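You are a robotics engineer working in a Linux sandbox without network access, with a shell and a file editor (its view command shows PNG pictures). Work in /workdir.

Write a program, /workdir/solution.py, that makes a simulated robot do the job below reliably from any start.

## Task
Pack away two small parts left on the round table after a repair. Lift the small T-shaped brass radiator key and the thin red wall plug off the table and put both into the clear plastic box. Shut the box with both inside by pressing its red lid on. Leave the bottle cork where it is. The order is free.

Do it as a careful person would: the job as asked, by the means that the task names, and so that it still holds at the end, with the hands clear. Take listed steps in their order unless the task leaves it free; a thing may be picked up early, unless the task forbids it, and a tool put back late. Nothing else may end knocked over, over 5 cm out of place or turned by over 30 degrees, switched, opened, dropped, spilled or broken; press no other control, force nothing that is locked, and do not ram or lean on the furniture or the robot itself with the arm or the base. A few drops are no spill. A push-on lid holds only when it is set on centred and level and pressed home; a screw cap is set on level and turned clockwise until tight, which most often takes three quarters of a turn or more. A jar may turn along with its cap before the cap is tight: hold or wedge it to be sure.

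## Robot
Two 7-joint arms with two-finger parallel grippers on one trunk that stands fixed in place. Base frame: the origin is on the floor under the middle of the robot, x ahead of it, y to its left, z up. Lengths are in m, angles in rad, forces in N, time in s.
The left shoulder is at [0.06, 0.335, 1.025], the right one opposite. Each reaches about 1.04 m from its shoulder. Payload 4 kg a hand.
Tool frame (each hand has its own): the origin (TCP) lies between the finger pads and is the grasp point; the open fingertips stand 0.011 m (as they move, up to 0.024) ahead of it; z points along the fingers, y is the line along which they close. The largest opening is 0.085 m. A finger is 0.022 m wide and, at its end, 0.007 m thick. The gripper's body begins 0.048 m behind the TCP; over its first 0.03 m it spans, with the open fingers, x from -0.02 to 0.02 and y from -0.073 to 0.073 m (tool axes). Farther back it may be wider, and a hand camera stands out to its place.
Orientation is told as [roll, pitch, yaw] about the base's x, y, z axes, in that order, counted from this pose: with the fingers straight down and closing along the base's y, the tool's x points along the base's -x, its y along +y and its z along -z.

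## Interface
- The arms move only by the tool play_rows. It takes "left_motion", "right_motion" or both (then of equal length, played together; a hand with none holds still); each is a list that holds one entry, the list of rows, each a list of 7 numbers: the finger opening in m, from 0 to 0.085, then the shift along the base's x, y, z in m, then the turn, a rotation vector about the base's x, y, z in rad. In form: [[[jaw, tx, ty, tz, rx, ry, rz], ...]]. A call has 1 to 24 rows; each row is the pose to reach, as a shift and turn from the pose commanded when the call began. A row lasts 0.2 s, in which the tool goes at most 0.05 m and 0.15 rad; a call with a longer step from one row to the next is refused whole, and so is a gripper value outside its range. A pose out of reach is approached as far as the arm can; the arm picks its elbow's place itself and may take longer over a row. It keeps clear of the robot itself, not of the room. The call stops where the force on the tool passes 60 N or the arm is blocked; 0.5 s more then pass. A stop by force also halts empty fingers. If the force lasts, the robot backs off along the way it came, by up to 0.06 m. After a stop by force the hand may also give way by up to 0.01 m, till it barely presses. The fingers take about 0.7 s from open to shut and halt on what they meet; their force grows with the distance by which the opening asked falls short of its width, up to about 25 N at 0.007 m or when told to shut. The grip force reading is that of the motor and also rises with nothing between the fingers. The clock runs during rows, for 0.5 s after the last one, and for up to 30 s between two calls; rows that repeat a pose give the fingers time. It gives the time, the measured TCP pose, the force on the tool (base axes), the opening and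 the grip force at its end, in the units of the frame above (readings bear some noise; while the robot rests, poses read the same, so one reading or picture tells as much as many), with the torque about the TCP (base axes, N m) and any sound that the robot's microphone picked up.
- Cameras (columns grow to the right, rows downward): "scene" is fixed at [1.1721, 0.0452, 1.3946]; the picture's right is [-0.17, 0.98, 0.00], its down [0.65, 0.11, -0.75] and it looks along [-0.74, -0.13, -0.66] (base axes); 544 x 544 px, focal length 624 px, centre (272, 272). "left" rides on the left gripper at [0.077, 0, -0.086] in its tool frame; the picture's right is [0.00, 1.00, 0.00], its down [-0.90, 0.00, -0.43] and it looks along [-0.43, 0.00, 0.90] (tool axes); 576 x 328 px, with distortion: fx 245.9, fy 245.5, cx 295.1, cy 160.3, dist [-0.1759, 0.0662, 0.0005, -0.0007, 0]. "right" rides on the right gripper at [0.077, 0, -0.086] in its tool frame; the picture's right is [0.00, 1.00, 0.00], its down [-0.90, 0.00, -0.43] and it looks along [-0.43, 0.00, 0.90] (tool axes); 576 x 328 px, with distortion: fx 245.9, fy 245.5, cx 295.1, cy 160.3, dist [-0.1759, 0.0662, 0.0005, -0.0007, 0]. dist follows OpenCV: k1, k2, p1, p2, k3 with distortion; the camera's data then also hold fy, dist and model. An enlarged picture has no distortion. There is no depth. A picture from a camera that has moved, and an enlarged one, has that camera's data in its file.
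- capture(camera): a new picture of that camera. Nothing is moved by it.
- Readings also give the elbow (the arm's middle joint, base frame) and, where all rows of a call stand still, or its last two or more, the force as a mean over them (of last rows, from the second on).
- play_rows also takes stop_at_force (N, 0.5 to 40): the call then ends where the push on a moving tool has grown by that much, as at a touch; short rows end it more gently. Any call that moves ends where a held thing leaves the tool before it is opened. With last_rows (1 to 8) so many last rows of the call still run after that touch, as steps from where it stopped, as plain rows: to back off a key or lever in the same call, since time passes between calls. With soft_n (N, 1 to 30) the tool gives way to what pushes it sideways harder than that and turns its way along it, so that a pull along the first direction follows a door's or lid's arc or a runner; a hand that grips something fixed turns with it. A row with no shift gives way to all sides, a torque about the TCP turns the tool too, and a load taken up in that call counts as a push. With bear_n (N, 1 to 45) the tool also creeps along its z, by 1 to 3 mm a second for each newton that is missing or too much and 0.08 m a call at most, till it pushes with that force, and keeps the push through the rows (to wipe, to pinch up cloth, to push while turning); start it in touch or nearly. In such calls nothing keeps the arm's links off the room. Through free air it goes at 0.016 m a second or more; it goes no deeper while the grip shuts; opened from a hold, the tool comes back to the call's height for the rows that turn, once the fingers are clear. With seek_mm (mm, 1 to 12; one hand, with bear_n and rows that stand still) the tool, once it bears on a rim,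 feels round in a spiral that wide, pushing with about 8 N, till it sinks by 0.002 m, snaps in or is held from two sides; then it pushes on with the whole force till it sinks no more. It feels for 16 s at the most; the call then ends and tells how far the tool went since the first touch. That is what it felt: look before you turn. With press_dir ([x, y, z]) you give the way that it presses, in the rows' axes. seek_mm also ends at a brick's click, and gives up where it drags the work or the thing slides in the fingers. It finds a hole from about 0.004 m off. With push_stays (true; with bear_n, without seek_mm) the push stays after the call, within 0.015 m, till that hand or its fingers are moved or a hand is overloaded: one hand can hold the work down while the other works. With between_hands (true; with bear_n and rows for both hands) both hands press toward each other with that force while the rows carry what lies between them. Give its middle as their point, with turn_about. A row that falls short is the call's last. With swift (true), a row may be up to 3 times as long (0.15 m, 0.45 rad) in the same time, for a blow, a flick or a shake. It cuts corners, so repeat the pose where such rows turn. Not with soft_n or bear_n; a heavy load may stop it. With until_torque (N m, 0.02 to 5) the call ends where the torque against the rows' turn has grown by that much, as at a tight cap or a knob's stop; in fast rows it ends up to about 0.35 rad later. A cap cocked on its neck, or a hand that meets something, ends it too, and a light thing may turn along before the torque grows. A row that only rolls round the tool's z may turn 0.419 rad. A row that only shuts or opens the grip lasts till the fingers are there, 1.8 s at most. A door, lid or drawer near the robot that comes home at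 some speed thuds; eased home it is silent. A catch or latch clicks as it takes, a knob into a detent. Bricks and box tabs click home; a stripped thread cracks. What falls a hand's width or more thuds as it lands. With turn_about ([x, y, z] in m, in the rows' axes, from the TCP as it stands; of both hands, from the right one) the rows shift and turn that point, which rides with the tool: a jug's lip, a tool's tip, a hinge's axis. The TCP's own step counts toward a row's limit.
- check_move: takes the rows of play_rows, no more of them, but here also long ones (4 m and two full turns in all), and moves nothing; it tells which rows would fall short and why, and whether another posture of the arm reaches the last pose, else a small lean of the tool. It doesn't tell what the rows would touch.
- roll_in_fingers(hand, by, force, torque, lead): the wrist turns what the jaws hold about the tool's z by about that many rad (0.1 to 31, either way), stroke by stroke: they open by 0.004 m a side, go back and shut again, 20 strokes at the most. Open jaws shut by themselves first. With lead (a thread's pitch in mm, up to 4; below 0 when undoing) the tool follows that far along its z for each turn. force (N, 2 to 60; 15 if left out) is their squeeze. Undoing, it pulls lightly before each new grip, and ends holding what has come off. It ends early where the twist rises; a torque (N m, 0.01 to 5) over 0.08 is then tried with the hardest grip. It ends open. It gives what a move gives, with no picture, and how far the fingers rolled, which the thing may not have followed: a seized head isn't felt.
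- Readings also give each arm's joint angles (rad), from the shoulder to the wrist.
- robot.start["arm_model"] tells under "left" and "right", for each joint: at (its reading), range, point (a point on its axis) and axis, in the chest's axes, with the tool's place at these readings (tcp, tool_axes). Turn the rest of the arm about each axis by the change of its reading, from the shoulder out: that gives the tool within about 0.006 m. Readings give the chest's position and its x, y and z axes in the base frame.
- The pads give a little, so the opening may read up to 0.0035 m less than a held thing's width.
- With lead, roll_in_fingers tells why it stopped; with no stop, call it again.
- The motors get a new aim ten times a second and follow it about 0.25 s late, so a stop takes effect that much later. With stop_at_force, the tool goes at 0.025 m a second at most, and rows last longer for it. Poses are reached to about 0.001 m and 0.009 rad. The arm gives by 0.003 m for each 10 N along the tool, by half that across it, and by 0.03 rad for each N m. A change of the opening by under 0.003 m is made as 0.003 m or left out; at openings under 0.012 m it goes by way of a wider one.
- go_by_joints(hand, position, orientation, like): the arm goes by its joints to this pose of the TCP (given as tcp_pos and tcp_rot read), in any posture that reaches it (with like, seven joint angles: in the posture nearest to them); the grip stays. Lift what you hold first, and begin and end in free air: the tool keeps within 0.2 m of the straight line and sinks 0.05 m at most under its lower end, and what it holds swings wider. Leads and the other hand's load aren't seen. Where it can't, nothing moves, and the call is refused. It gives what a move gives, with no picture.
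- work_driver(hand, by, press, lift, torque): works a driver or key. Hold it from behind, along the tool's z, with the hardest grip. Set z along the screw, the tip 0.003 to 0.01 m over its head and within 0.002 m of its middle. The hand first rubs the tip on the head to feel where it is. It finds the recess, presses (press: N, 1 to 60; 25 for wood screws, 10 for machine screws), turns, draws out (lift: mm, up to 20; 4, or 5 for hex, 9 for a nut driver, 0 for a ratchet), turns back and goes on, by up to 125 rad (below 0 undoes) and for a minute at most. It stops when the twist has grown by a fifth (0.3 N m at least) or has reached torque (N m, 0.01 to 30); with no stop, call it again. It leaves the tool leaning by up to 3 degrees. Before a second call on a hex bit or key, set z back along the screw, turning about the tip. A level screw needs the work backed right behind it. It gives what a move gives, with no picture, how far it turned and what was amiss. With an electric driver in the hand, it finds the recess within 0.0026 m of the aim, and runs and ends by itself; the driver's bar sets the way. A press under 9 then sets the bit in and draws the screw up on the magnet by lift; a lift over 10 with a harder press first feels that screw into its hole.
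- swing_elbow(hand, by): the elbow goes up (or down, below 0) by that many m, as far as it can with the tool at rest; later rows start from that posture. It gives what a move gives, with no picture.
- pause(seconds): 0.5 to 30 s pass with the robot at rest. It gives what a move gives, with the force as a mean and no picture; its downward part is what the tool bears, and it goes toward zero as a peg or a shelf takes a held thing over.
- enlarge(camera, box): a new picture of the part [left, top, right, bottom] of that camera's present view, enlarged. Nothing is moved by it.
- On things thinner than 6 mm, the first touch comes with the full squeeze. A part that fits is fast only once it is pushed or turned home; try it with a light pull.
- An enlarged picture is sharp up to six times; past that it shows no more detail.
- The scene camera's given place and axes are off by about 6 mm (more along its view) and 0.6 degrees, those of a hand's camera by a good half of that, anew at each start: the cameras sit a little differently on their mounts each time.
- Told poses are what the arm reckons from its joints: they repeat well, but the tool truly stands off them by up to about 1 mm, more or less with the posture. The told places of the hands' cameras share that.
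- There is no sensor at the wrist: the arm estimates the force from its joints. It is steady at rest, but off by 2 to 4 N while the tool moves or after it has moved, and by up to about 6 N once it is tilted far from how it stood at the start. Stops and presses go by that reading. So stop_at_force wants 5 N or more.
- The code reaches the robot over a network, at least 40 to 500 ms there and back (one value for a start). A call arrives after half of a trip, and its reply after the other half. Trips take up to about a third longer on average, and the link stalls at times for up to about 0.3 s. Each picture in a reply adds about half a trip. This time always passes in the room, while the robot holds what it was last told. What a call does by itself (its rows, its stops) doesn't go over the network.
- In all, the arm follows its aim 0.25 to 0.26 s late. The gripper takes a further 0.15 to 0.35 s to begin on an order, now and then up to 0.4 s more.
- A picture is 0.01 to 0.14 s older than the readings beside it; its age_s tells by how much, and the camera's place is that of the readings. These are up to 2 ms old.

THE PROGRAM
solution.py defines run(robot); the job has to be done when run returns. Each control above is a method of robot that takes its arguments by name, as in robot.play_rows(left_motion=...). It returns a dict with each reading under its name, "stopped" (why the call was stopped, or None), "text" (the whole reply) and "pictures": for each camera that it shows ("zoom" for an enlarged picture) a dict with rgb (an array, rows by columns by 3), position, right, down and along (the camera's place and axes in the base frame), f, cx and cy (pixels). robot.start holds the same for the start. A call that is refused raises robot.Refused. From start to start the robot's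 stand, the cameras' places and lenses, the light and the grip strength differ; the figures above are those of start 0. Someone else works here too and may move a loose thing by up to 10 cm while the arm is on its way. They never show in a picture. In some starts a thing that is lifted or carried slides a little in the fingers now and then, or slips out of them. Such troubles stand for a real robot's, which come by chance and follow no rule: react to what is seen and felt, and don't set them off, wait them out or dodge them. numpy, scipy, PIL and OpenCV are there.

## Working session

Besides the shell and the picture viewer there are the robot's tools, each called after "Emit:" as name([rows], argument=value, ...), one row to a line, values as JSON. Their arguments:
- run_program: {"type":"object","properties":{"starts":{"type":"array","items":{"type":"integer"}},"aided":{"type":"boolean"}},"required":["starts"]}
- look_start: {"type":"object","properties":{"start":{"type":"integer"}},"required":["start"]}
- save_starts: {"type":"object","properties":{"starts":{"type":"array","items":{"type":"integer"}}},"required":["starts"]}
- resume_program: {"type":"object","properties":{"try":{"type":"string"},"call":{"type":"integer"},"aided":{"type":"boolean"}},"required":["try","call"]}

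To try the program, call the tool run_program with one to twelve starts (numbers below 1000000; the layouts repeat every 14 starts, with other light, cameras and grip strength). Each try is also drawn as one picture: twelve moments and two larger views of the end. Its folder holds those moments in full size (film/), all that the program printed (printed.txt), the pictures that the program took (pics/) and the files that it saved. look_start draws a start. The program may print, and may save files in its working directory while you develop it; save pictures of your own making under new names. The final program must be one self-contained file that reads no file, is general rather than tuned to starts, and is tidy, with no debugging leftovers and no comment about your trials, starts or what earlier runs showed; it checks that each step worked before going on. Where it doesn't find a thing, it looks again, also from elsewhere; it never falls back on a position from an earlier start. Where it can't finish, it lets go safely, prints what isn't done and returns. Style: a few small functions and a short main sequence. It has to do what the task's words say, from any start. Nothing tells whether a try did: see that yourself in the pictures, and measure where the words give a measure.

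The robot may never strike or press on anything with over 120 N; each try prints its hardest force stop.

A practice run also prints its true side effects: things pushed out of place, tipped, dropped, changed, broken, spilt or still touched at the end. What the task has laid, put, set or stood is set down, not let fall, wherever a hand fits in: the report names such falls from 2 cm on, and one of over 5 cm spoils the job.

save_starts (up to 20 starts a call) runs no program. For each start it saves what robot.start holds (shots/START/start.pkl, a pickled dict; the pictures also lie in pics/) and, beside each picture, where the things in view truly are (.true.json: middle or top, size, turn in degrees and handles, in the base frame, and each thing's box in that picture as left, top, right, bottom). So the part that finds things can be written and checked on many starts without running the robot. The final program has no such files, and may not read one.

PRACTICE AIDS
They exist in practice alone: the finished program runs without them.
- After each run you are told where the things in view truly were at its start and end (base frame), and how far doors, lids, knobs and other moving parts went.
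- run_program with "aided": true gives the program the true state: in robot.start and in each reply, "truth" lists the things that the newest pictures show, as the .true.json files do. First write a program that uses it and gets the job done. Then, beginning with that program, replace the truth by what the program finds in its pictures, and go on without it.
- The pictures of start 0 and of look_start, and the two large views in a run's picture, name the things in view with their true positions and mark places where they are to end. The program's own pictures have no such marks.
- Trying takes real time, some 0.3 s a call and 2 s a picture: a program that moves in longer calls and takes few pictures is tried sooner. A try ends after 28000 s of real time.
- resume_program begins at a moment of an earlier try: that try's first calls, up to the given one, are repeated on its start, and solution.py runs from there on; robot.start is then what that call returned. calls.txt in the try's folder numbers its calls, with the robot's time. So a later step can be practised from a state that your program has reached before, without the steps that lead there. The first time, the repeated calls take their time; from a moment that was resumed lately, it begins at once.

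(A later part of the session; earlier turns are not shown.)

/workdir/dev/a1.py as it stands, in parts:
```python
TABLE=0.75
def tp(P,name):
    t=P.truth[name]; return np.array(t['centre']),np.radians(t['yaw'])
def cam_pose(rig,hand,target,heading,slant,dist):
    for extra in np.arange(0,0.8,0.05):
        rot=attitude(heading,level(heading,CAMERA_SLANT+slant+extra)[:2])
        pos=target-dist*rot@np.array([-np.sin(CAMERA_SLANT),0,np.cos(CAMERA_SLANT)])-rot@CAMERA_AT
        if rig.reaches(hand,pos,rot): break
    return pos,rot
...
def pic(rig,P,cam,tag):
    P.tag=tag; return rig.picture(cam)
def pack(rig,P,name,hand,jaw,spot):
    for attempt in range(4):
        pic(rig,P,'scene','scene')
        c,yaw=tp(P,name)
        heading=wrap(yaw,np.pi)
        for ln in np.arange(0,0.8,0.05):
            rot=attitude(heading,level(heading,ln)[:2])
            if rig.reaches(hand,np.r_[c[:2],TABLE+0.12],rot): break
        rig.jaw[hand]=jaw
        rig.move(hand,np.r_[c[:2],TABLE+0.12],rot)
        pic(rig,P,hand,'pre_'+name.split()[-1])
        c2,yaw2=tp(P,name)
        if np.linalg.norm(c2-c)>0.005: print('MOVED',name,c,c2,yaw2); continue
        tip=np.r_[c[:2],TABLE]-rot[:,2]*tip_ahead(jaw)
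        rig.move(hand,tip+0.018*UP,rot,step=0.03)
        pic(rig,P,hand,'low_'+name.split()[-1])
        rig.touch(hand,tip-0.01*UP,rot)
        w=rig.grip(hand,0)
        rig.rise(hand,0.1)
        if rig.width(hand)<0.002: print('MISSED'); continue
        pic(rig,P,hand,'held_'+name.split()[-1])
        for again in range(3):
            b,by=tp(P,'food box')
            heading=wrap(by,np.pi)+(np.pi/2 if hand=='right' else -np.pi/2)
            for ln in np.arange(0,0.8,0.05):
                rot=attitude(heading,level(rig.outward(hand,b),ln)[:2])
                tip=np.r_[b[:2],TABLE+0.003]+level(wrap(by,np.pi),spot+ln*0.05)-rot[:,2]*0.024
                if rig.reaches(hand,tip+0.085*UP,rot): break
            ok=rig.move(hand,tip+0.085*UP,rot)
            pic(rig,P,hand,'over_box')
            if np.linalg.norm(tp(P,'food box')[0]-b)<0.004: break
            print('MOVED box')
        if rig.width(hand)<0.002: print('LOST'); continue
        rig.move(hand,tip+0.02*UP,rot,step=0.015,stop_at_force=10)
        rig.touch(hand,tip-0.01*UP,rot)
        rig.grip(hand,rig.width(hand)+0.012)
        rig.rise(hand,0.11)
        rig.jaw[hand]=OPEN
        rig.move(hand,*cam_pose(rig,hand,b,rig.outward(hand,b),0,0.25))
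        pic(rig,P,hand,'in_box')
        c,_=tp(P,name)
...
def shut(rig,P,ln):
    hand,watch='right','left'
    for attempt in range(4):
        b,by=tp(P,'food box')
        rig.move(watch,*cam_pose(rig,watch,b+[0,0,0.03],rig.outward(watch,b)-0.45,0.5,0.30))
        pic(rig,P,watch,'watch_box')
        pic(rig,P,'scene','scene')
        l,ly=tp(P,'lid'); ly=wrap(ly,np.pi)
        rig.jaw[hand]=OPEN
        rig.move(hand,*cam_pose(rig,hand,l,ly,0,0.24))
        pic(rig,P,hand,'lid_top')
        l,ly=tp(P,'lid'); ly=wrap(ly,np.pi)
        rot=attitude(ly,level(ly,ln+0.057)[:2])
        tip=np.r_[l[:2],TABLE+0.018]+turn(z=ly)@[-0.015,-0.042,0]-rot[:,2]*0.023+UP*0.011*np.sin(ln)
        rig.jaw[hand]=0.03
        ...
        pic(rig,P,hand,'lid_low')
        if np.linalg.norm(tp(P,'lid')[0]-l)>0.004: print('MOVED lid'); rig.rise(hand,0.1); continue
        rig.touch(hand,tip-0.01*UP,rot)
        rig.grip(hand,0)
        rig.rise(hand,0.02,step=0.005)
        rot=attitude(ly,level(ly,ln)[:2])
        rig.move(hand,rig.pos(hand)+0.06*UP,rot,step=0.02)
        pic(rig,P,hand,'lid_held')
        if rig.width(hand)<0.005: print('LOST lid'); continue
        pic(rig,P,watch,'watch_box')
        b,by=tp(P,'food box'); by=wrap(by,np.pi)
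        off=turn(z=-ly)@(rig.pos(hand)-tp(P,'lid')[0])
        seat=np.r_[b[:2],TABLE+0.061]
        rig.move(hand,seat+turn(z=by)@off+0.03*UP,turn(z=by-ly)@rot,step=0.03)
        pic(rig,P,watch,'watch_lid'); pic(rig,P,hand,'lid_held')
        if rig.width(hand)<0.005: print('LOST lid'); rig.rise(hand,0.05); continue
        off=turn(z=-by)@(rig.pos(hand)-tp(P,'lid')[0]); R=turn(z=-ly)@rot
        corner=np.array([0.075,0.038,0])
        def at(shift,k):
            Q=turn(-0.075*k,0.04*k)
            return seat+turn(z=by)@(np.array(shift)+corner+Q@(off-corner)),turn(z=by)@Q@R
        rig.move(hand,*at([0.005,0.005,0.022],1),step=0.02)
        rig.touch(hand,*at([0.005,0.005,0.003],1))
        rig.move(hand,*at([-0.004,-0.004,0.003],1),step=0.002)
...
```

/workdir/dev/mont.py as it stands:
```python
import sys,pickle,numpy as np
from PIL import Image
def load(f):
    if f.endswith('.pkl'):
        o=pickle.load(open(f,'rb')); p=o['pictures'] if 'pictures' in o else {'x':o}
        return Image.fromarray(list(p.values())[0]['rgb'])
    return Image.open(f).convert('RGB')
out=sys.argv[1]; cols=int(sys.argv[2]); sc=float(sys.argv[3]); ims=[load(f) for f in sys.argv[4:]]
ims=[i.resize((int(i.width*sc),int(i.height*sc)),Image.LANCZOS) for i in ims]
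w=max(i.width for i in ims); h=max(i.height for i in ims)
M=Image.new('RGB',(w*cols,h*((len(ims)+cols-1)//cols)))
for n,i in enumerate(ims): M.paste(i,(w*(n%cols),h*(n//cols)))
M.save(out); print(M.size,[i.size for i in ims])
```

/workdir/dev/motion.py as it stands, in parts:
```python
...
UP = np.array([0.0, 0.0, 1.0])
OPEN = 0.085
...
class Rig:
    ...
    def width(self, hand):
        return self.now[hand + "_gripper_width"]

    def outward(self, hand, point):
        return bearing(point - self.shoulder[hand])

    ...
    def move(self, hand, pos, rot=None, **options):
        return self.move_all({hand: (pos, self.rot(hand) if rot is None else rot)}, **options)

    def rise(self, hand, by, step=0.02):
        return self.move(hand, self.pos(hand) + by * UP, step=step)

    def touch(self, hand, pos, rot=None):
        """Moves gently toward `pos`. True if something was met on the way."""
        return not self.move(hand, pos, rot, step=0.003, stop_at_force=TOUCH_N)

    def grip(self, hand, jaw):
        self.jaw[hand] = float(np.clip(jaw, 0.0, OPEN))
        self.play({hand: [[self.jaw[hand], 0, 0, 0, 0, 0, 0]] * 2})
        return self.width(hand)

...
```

Emit:
run_program(starts=[2], aided=true)

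```text
start 2: the program ran to its end; ended at 114 s after 80 calls; force stops 0; side effects: none; picture: runs/008_start2/film.png
truly, at the start (base frame, m): radiator key middle [0.64, 0.268, 0.754], turned 0.0 degrees; food box middle [0.75, 0.098, 0.78], turned 0.0 degrees; wall plug middle [0.55, 0.048, 0.753], turned 0.0 degrees
truly, at the end (base frame, m): radiator key middle [0.734, 0.096, 0.758], turned -90.0 degrees; food box middle [0.741, 0.095, 0.78], turned 0.0 degrees; wall plug middle [0.792, 0.095, 0.757], turned 90.0 degrees; lid middle [0.741, 0.095, 0.809], turned 0.0 degrees; cork middle [0.8, 0.298, 0.764], turned 0.0 degrees
0.1,1.3,4.5] w0.0119  
#58 87.3 r [0.7406,-0.1622,0.8115] [-0.005,0.66,3.14] F[-0.7,2.6,0.9] w0.0119 lid[0.77,-0.119,0.783]y0t3 
#59 88.5 r [0.74,-0.1627,0.8712] [0.004,0.6,-3.14] F[-0.4,1.4,1.0] w0.0119 lid[0.768,-0.12,0.841]y0t0 
#60 capture right lid_held 
#61 capture left watch_box lid[0.768,-0.119,0.841]y0t0
#62 91.2 r [0.7176,0.0551,0.8714] [-0.001,0.602,3.14] F[-0.6,1.2,-0.2] w0.0119 lid[0.746,0.098,0.841]y0t0 
#63 capture left watch_lid lid[0.745,0.098,0.841]y-1t0
#64 capture right lid_held lid[0.746,0.098,0.841]y-1t0
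#65 92.3 r [0.7242,0.0624,0.8737] [0.084,0.558,-3.096] F[-1.3,2.1,0.9] w0.0119 lid[0.751,0.103,0.839]y-1t5 
#66 94.3 r [0.7241,0.0633,0.8537] [0.096,0.557,-3.091] F[-2.3,0.9,2.2] w0.0119 lid[0.751,0.104,0.819]y-1t5 
#67 96.3 r [0.7154,0.0529,0.855] [0.084,0.559,-3.098] F[0.8,2.9,0.4] w0.0119 box[0.741,0.093,0.78]y-1t0 lid[0.742,0.094,0.82]y-1t5 key[0.735,0.094,0.758]y-90t0 plug[0.793,0.093,0.757]y89t0 
#68 98.0 r [0.7142,0.0525,0.8452] [0.007,0.598,-3.133] F[-1.8,3.7,-0.1] w0.0119 box[0.741,0.095,0.78]y0t0 lid[0.742,0.095,0.814]y0t1 key[0.735,0.095,0.758]y-90t0 plug[0.793,0.095,0.757]y90t0 
#69 99.5 r [0.7144,0.0523,0.8411] [-0.005,0.602,-3.14] F[-0.7,1.4,0.7] w0.0119 box[0.742,0.095,0.78]y0t0 lid[0.742,0.095,0.811]y0t0 key[0.735,0.096,0.758]y-90t0 ['stopped in row 4 (right hand): TOUCH, as far along as t']
#70 capture left watch_seat 
#71 101.0 r [0.7144,0.0523,0.841] [-0.005,0.6,-3.14] F[-1.1,1.7,0.0] w0.0255 lid[0.742,0.096,0.811]y0t0 
#72 102.0 r [0.7138,0.0513,0.8709] [-0.005,0.6,-3.142] F[1.3,1.9,0.8] w0.0255  
#73 capture left watch_set 
#74 103.4 r [0.7357,0.0919,0.8581] [-0.186,0.293,3.114] F[-0.5,0.0,1.8] w0.0  
#75 106.0 r [0.7357,0.0922,0.8407] [-0.196,0.295,3.112] F[1.2,-1.5,3.0] w0.0 box[0.742,0.096,0.78]y0t0 key[0.736,0.096,0.758]y-90t0 plug[0.794,0.096,0.757]y90t0 ['stopped in row 10 (right hand): TOUCH, as far along as ']
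#76 108.6 r [0.7379,0.0936,0.8386] [-0.211,0.311,3.107] F[-7.7,-4.3,29.0] w0.0 box[0.745,0.098,0.78]y0t0 lid[0.745,0.098,0.809]y0t0 key[0.738,0.098,0.758]y-90t0 plug[0.796,0.098,0.757]y90t0 ['heard: snap']
#77 110.0 r [0.7346,0.0922,0.8889] [-0.194,0.293,3.112] F[1.2,0.3,-0.5] w0.0 box[0.741,0.095,0.78]y0t0 lid[0.741,0.095,0.809]y0t0 key[0.734,0.096,0.758]y-90t0 plug[0.792,0.095,0.757]y90t0 
#78 capture left watch_shut 
#79 113.5 l [0.4636,0.3267,1.025] [-0.002,0.499,3.14] F[-0.3,-2.4,-1.6] w0.0853  
#79 113.5 r [0.461,-0.3359,1.0252] [-0.005,0.506,-3.14] F[0.1,1.0,1.5] w0.0  
#80 capture scene end
```

```bash
cd /workdir; cut -c1-230 runs/008*/printed.txt
```

```text
#1 5.0 l [0.4502,0.3123,1.0399] [-0.23,0.341,2.525] F[0.0,-0.1,-2.5] w0.0853 cork[0.8,0.298,0.764]y0t0 box[0.75,0.098,0.78]y0t0 lid[0.769,-0.12,0.763]y0t3 key[0.64,0.268,0.754]y0t0 plug[0.55,0.048,0.753]y0t0 
#1 5.0 r [0.4586,-0.2944,1.0346] [0.227,0.339,-2.522] F[-0.8,0.6,0.4] w0.0853 cork[0.8,0.298,0.764]y0t0 box[0.75,0.098,0.78]y0t0 lid[0.769,-0.12,0.763]y0t3 key[0.64,0.268,0.754]y0t0 plug[0.55,0.048,0.753]y0t0 
#2 6.5 l [0.4648,0.3266,1.0241] [-0.005,0.501,3.138] F[-0.1,-2.9,-2.1] w0.0853  
#2 6.5 r [0.4607,-0.3353,1.0245] [0.005,0.496,3.138] F[-1.0,3.0,2.4] w0.0853  
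#3 capture left park 
#4 capture right park 
#5 capture scene scene 
#6 9.9 l [0.64,0.2676,0.8716] [0.0,-0.002,3.14] F[0.2,-0.7,0.0] w0.0505  
#7 capture left pre_key 
#8 11.9 l [0.64,0.2674,0.7875] [0.0,-0.004,3.14] F[2.0,0.6,1.0] w0.0505 key[0.615,0.353,0.754]y5t0 
#9 capture left low_key 
#10 14.2 l [0.6394,0.2678,0.7711] [0.0,-0.004,3.14] F[0.0,0.2,2.0] w0.0505  ['stopped in row 8 (left hand): TOUCH, as far along as th']
#11 16.2 l [0.6413,0.2689,0.774] [0.0,0.009,3.14] F[0.9,1.4,5.8] w0.0  
#12 17.1 l [0.6398,0.2677,0.8115] [0.0,0.007,3.14] F[-0.6,-1.0,-1.7] w0.0  ['stopped in row 3 (left hand): the held thing left the tool; the commanded pose is now the measured one']
MISSED
#13 capture scene scene 
#14 19.2 l [0.6151,0.3528,0.8691] [-0.002,0.0,-3.054] F[-0.3,-0.9,-1.8] w0.0499  
#15 capture left pre_key 
#16 21.2 l [0.6153,0.3529,0.7899] [-0.002,0.0,-3.056] F[0.3,-1.6,-0.1] w0.0499  
#17 capture left low_key 
#18 23.6 l [0.6146,0.353,0.7712] [0.005,-0.002,-3.054] F[-1.6,-0.4,1.1] w0.0499  ['stopped in row 9 (left hand): TOUCH, as far along as th']
#19 25.2 l [0.6155,0.3535,0.7739] [0.003,0.004,-3.052] F[-1.0,0.3,6.7] w0.0281  
#20 27.5 l [0.6153,0.3535,0.8701] [0.003,0.002,-3.052] F[0.6,-0.1,-1.6] w0.0281 key[0.615,0.353,0.85]y5t0 
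#21 capture left held_key 
#22 31.1 l [0.7405,0.0987,0.8622] [-0.098,0.031,1.569] F[-1.7,-0.2,-1.7] w0.0281 key[0.742,0.099,0.842]y-91t6 
#23 capture left over_box key[0.742,0.099,0.842]y-90t6
#24 34.5 l [0.7404,0.0991,0.7967] [-0.096,0.03,1.571] F[-0.3,1.0,-0.8] w0.0281 key[0.742,0.099,0.777]y-90t6 
#25 36.8 l [0.7409,0.0987,0.7796] [-0.087,0.03,1.571] F[-0.6,-0.1,0.4] w0.0281 key[0.743,0.099,0.76]y-90t5 ['stopped in row 9 (left hand): TOUCH, as far along as th']
#26 38.2 l [0.7408,0.0987,0.7795] [-0.087,0.03,1.571] F[-0.2,-0.5,-0.1] w0.0397 key[0.744,0.098,0.758]y-90t0 
#27 40.0 l [0.7406,0.0991,0.8896] [-0.087,0.03,1.571] F[0.8,0.8,-2.2] w0.0397  
#28 42.7 l [0.7039,0.1141,0.9259] [-0.001,0.291,2.815] F[-0.2,-1.0,0.0] w0.0853  
#29 capture left in_box 
#30 46.0 l [0.4643,0.326,1.0246] [-0.005,0.501,-3.14] F[1.3,-0.5,-0.9] w0.0853  
#31 capture scene scene 
#32 48.8 r [0.5492,0.0484,0.8694] [0.002,0.002,-3.14] F[-1.1,-1.5,0.0] w0.0296  
#33 capture right pre_plug 
#34 50.1 r [0.5503,0.048,0.7916] [0.004,0.002,-3.14] F[0.8,0.8,1.0] w0.0296  
#35 capture right low_plug 
#36 52.7 r [0.5506,0.0474,0.7735] [-0.007,-0.005,-3.142] F[0.5,0.0,1.2] w0.0296  ['stopped in row 9 (right hand): TOUCH, as far along as t']
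#37 54.2 r [0.5508,0.0473,0.774] [-0.007,-0.005,-3.142] F[1.6,0.6,2.7] w0.0067 plug[0.55,0.048,0.754]y0t0 
#38 55.8 r [0.5506,0.0476,0.8742] [-0.007,-0.005,-3.142] F[0.4,-0.1,-1.2] w0.0067 plug[0.549,0.048,0.854]y0t0 
#39 capture right held_plug plug[0.549,0.048,0.853]y0t0
#40 59.5 r [0.7911,0.0917,0.8582] [0.438,0.26,-1.517] F[1.9,0.2,-0.4] w0.0067 plug[0.8,0.096,0.84]y93t29 
#41 capture right over_box plug[0.8,0.096,0.841]y93t29
#42 62.8 r [0.7898,0.0917,0.7941] [0.436,0.26,-1.51] F[0.1,1.0,1.1] w0.0067 plug[0.798,0.097,0.776]y94t29 
#43 65.0 r [0.7902,0.0923,0.7812] [0.433,0.26,-1.511] F[-0.1,1.2,1.5] w0.0067 key[0.744,0.099,0.758]y-89t0 plug[0.799,0.097,0.763]y94t29 ['stopped in row 8 (right hand): TOUCH, as far along as t']
#44 66.3 r [0.7903,0.0922,0.7825] [0.435,0.26,-1.511] F[2.1,1.5,2.0] w0.0188 box[0.746,0.098,0.78]y0t0 key[0.74,0.099,0.758]y-89t0 plug[0.798,0.099,0.758]y90t0 
#45 68.1 r [0.7894,0.0919,0.8906] [0.429,0.257,-1.512] F[-1.2,0.1,-1.9] w0.0188 plug[0.798,0.098,0.757]y90t0 
#46 70.5 r [0.7091,0.0715,0.9269] [-0.002,0.293,-2.587] F[0.4,1.1,0.0] w0.0847  
#47 capture right in_box 
#48 73.6 r [0.4603,-0.3356,1.0239] [0.002,0.497,-3.138] F[2.2,0.8,1.4] w0.0847  
#49 77.4 l [0.6479,0.1947,0.9587] [-0.002,0.791,2.365] F[0.6,-1.5,-3.0] w0.0853  
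#50 capture left watch_box 
#51 capture scene scene 
#52 79.9 r [0.7201,-0.1196,0.8988] [0.0,0.286,3.14] F[-0.5,1.4,0.8] w0.0847  
#53 capture right lid_top 
#54 81.7 r [0.7392,-0.1628,0.8066] [-0.002,0.656,3.142] F[-0.9,0.8,0.4] w0.0296  
#55 capture right lid_low 
#56 84.2 r [0.7405,-0.1617,0.7915] [-0.006,0.659,3.14] F[-1.7,1.1,1.5] w0.0296 lid[0.77,-0.119,0.763]y0t3 ['stopped in row 9 (right hand): TOUCH, as far along as t']
#57 85.7 r [0.7408,-0.1619,0.7923] [-0.007,0.661,3.138] F[0.1,1.3,4.5] w0.0119  
#58 87.3 r [0.7406,-0.1622,0.8115] [-0.005,0.66,3.14] F[-0.7,2.6,0.9] w0.0119 lid[0.77,-0.119,0.783]y0t3 
#59 88.5 r [0.74,-0.1627,0.8712] [0.004,0.6,-3.14] F[-0.4,1.4,1.0] w0.0119 lid[0.768,-0.12,0.841]y0t0 
#60 capture right lid_held 
#61 capture left watch_box lid[0.768,-0.119,0.841]y0t0
#62 91.2 r [0.7176,0.0551,0.8714] [-0.001,0.602,3.14] F[-0.6,1.2,-0.2] w0.0119 lid[0.746,0.098,0.841]y0t0 
#63 capture left watch_lid lid[0.745,0.098,0.841]y-1t0
#64 capture right lid_held lid[0.746,0.098,0.841]y-1t0
#65 92.3 r [0.7242,0.0624,0.8737] [0.084,0.558,-3.096] F[-1.3,2.1,0.9] w0.0119 lid[0.751,0.103,0.839]y-1t5 
#66 94.3 r [0.7241,0.0633,0.8537] [0.096,0.557,-3.091] F[-2.3,0.9,2.2] w0.0119 lid[0.751,0.104,0.819]y-1t5 
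#67 96.3 r [0.7154,0.0529,0.855] [0.084,0.559,-3.098] F[0.8,2.9,0.4] w0.0119 box[0.741,0.093,0.78]y-1t0 lid[0.742,0.094,0.82]y-1t5 key[0.735,0.094,0.758]y-90t0 plug[0.793,0.093,0.757]y89t0 
#68 98.0 r [0.7142,0.0525,0.8452] [0.007,0.598,-3.133] F[-1.8,3.7,-0.1] w0.0119 box[0.741,0.095,0.78]y0t0 lid[0.742,0.095,0.814]y0t1 key[0.735,0.095,0.758]y-90t0 plug[0.793,0.095,0.757]y90t0 
#69 99.5 r [0.7144,0.0523,0.8411] [-0.005,0.602,-3.14] F[-0.7,1.4,0.7] w0.0119 box[0.742,0.095,0.78]y0t0 lid[0.742,0.095,0.811]y0t0 key[0.735,0.096,0.758]y-90t0 ['stopped in row 4 (right hand): TOUCH, as far along as t']
#70 capture left watch_seat 
#71 101.0 r [0.7144,0.0523,0.841] [-0.005,0.6,-3.14] F[-1.1,1.7,0.0] w0.0255 lid[0.742,0.096,0.811]y0t0 
#72 102.0 r [0.7138,0.0513,0.8709] [-0.005,0.6,-3.142] F[1.3,1.9,0.8] w0.0255  
#73 capture left watch_set 
#74 103.4 r [0.7357,0.0919,0.8581] [-0.186,0.293,3.114] F[-0.5,0.0,1.8] w0.0  
#75 106.0 r [0.7357,0.0922,0.8407] [-0.196,0.295,3.112] F[1.2,-1.5,3.0] w0.0 box[0.742,0.096,0.78]y0t0 key[0.736,0.096,0.758]y-90t0 plug[0.794,0.096,0.757]y90t0 ['stopped in row 10 (right hand): TOUCH, as far along as ']
#76 108.6 r [0.7379,0.0936,0.8386] [-0.211,0.311,3.107] F[-7.7,-4.3,29.0] w0.0 box[0.745,0.098,0.78]y0t0 lid[0.745,0.098,0.809]y0t0 key[0.738,0.098,0.758]y-90t0 plug[0.796,0.098,0.757]y90t0 ['heard: snap']
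#77 110.0 r [0.7346,0.0922,0.8889] [-0.194,0.293,3.112] F[1.2,0.3,-0.5] w0.0 box[0.741,0.095,0.78]y0t0 lid[0.741,0.095,0.809]y0t0 key[0.734,0.096,0.758]y-90t0 plug[0.792,0.095,0.757]y90t0 
#78 capture left watch_shut 
#79 113.5 l [0.4636,0.3267,1.025] [-0.002,0.499,3.14] F[-0.3,-2.4,-1.6] w0.0853  
#79 113.5 r [0.461,-0.3359,1.0252] [-0.005,0.506,-3.14] F[0.1,1.0,1.5] w0.0  
#80 capture scene end 
```

```bash
cd /workdir; sed -i "s/p=o\['pictures'\] if 'pictures' in o else {'x':o}/p=o['pictures'] if 'pictures' in o else {'x':o['pic']}/" dev/mont.py; cd runs/008_start2; ls p*.pkl | grep -v scene | tr '\n' ' '; python3 ../../dev/mont.py /tmp/m0.png 3 1 $(ls p*.pkl | grep -v scene | grep -v -e p015 -e p017 -e p060 -e p061 -e p035 -e p039 | head -18)
```

```text
p003_left_park.pkl p004_right_park.pkl p007_left_pre_key.pkl p009_left_low_key.pkl p015_left_pre_key.pkl p017_left_low_key.pkl p021_left_held_key.pkl p023_left_over_box.pkl p029_left_in_box.pkl p033_right_pre_plug.pkl p035_right_low_plug.pkl p039_right_held_plug.pkl p041_right_over_box.pkl p047_right_in_box.pkl p050_left_watch_box.pkl p053_right_lid_top.pkl p055_right_lid_low.pkl p060_right_lid_held.pkl p061_left_watch_box.pkl p063_left_watch_lid.pkl p064_right_lid_held.pkl p070_left_watch_seat.pkl p073_left_watch_set.pkl p078_left_watch_shut.pkl (1728, 1968) [(576, 328), (576, 328), (576, 328), (576, 328), (576, 328), (576, 328), (576, 328), (576, 328), (576, 328), (576, 328), (576, 328), (576, 328), (576, 328), (576, 328), (576, 328), (576, 328), (576, 328), (576, 328)]
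```

View /tmp/m0.png

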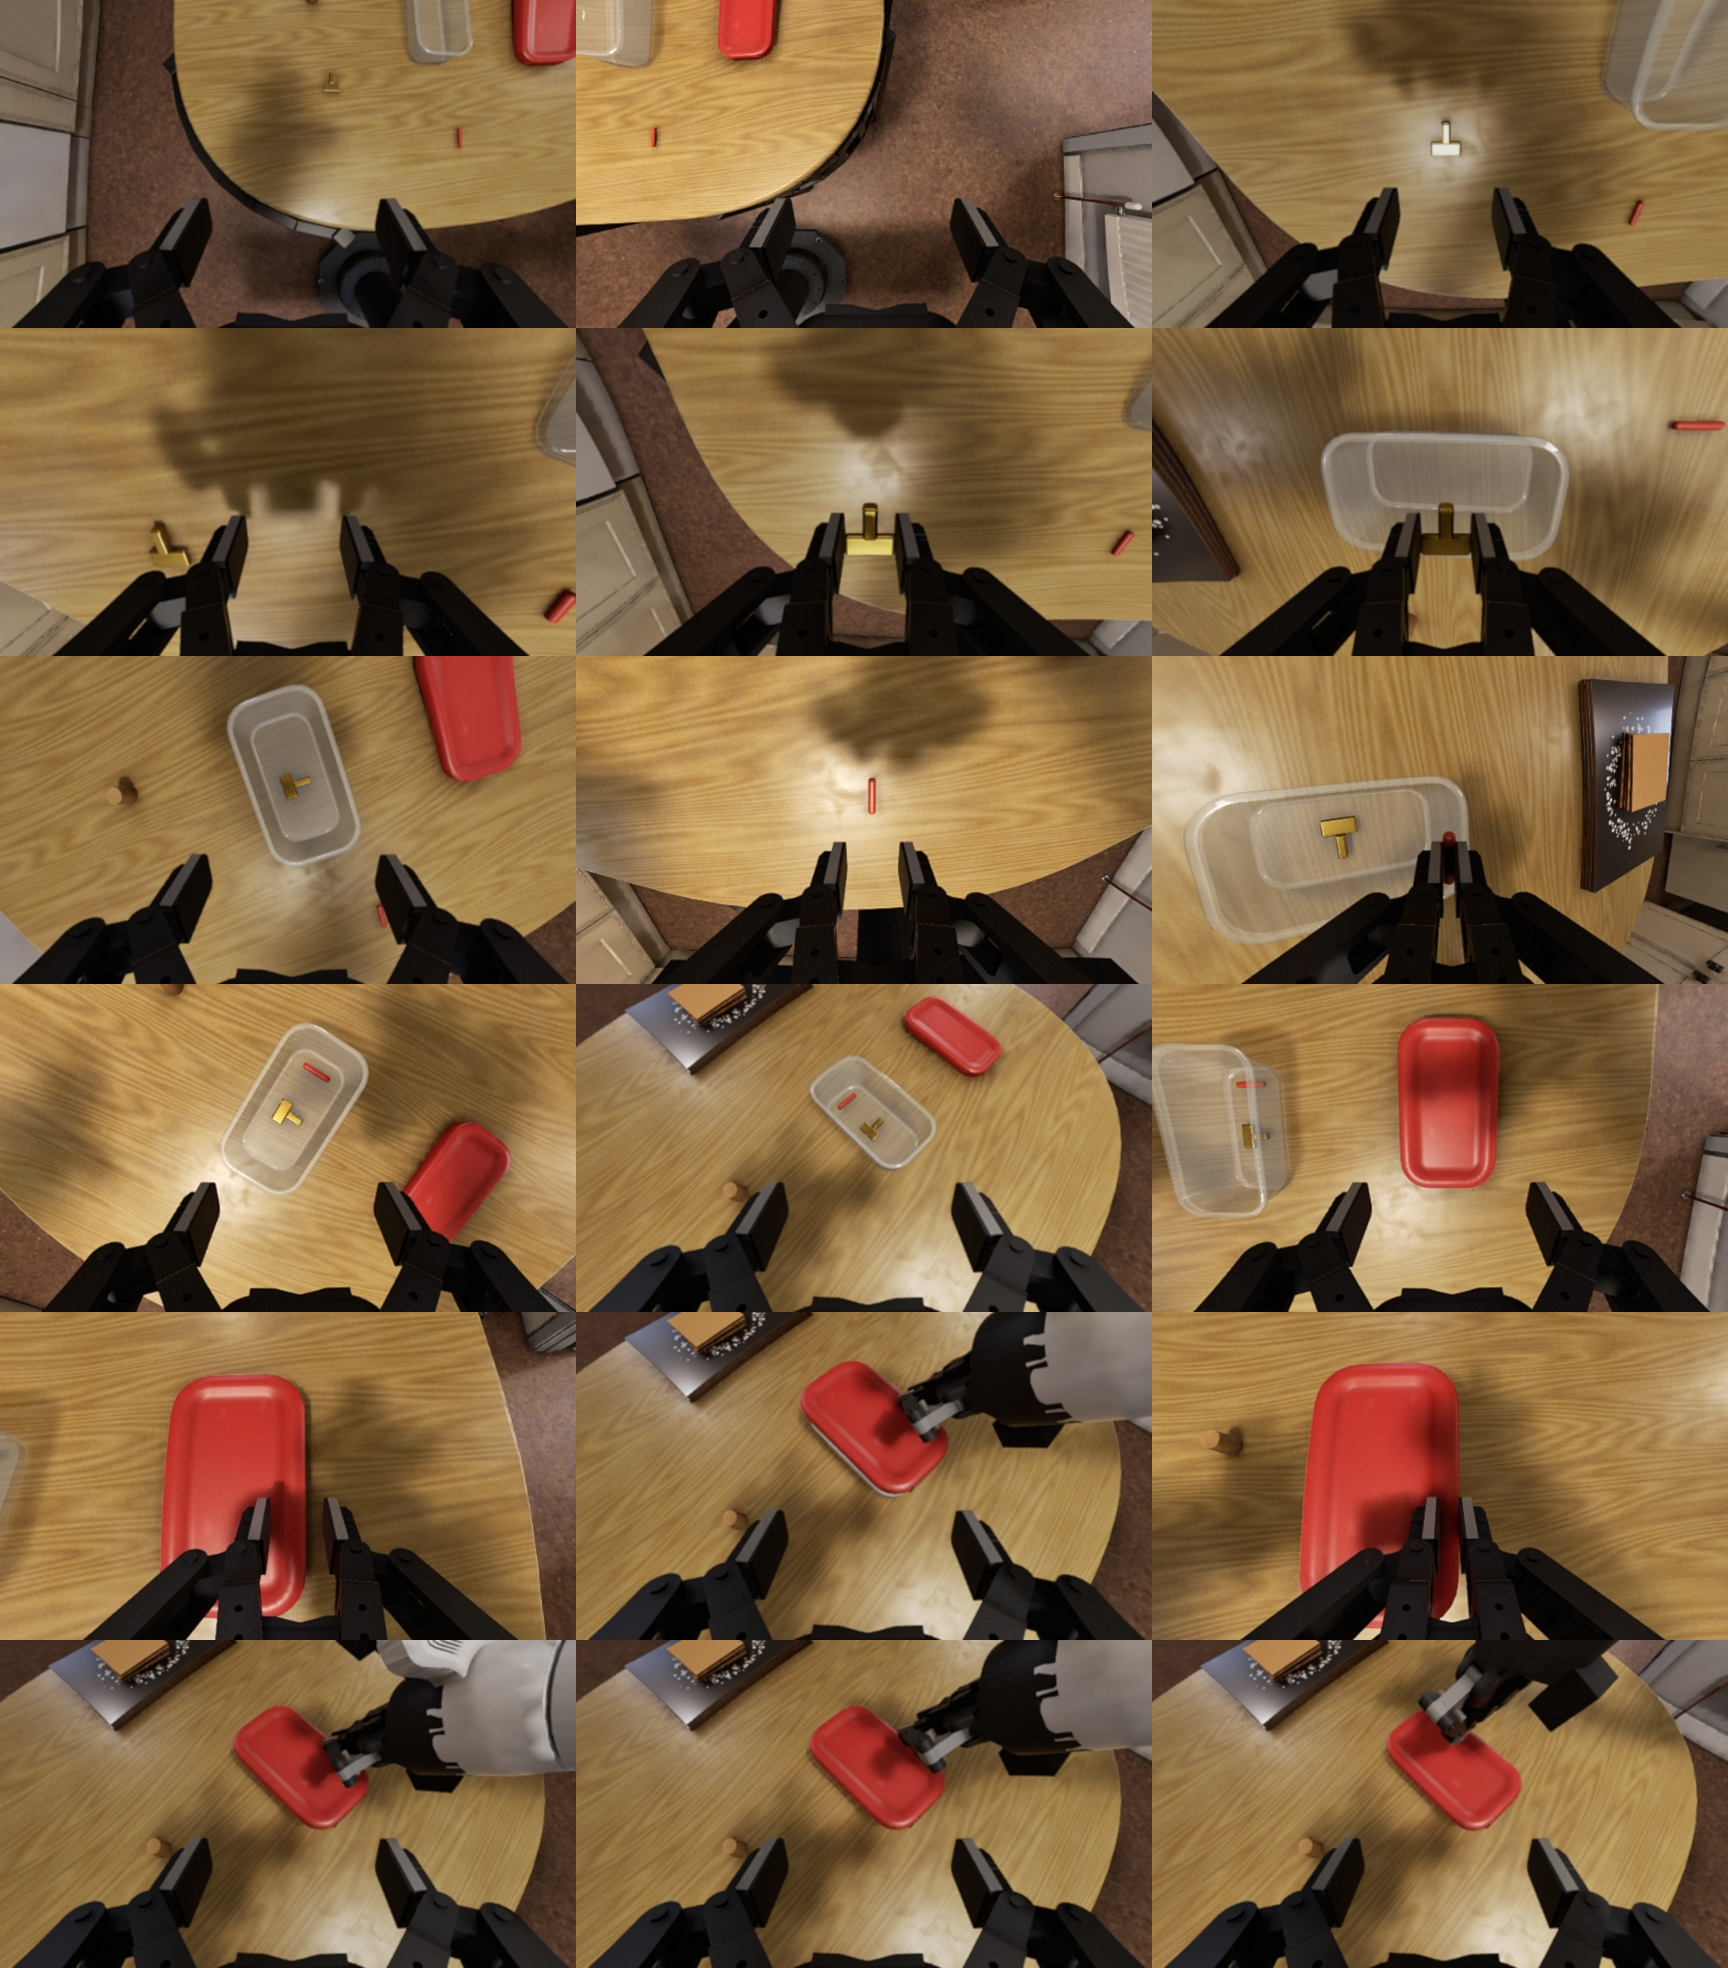

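```bash
cd /workdir; python3 - <<'EOF'
s=open('dev/a1.py').read()
s=s.replace("""        rig.touch(hand,tip-0.01*UP,rot)
        w=rig.grip(hand,0)""","""        if np.linalg.norm(tp(P,name)[0]-c)>0.005: print('MOVED',name,c,tp(P,name)); rig.rise(hand,0.1); continue
        rig.touch(hand,tip-0.01*UP,rot)
        w=rig.grip(hand,0)""")
s=s.replace("""        if rig.width(hand)<0.002: print('MISSED'); continue""","""        if rig.width(hand)<0.002: print('MISSED'); rig.rise(hand,0.05); continue""")
s=s.replace("""        if rig.width(hand)<0.002: print('LOST'); continue""","""        if rig.width(hand)<0.002:
            print('LOST')
            if np.linalg.norm((tp(P,name)[0]-b)[:2])<0.06: break
            continue""")
s=s.replace("""        rig.jaw[hand]=jaw
        rig.move(hand,np.r_[c[:2],TABLE+0.12],rot)""","""        if attempt==0:
            rig.jaw[hand]=OPEN
            rig.move(hand,*cam_pose(rig,hand,c+[0.02,-0.03,0],rig.outward(hand,c),0.1,0.27))
            pic(rig,P,hand,'top_'+name.split()[-1])
        rig.jaw[hand]=jaw
        rig.move(hand,np.r_[c[:2],TABLE+0.12],rot)""")
s=s.replace("""        pic(rig,P,watch,'watch_lid'); pic""","""        pic(rig,P,watch,'watch_lid'); P.enlarge(camera=watch,box=[170,20,420,200]); pic""")
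s=s.replace("""        pic(rig,P,watch,'watch_box')
        b,by=tp""","""        pic(rig,P,watch,'watch_box'); P.enlarge(camera=watch,box=[170,20,420,200])
        b,by=tp""")
s=s.replace("print('LOST lid'); continue","print('LOST lid'); pic(rig,P,watch,'watch_lost'); rig.rise(hand,0.05); continue").replace("print('LOST lid'); rig.rise","print('LOST lid'); pic(rig,P,watch,'watch_lost'); rig.rise")
open('dev/a1.py','w').write(s)
EOF
cat dev/motion.py dev/proxy.py dev/a1.py > solution.py
```

```text
(no output)
```

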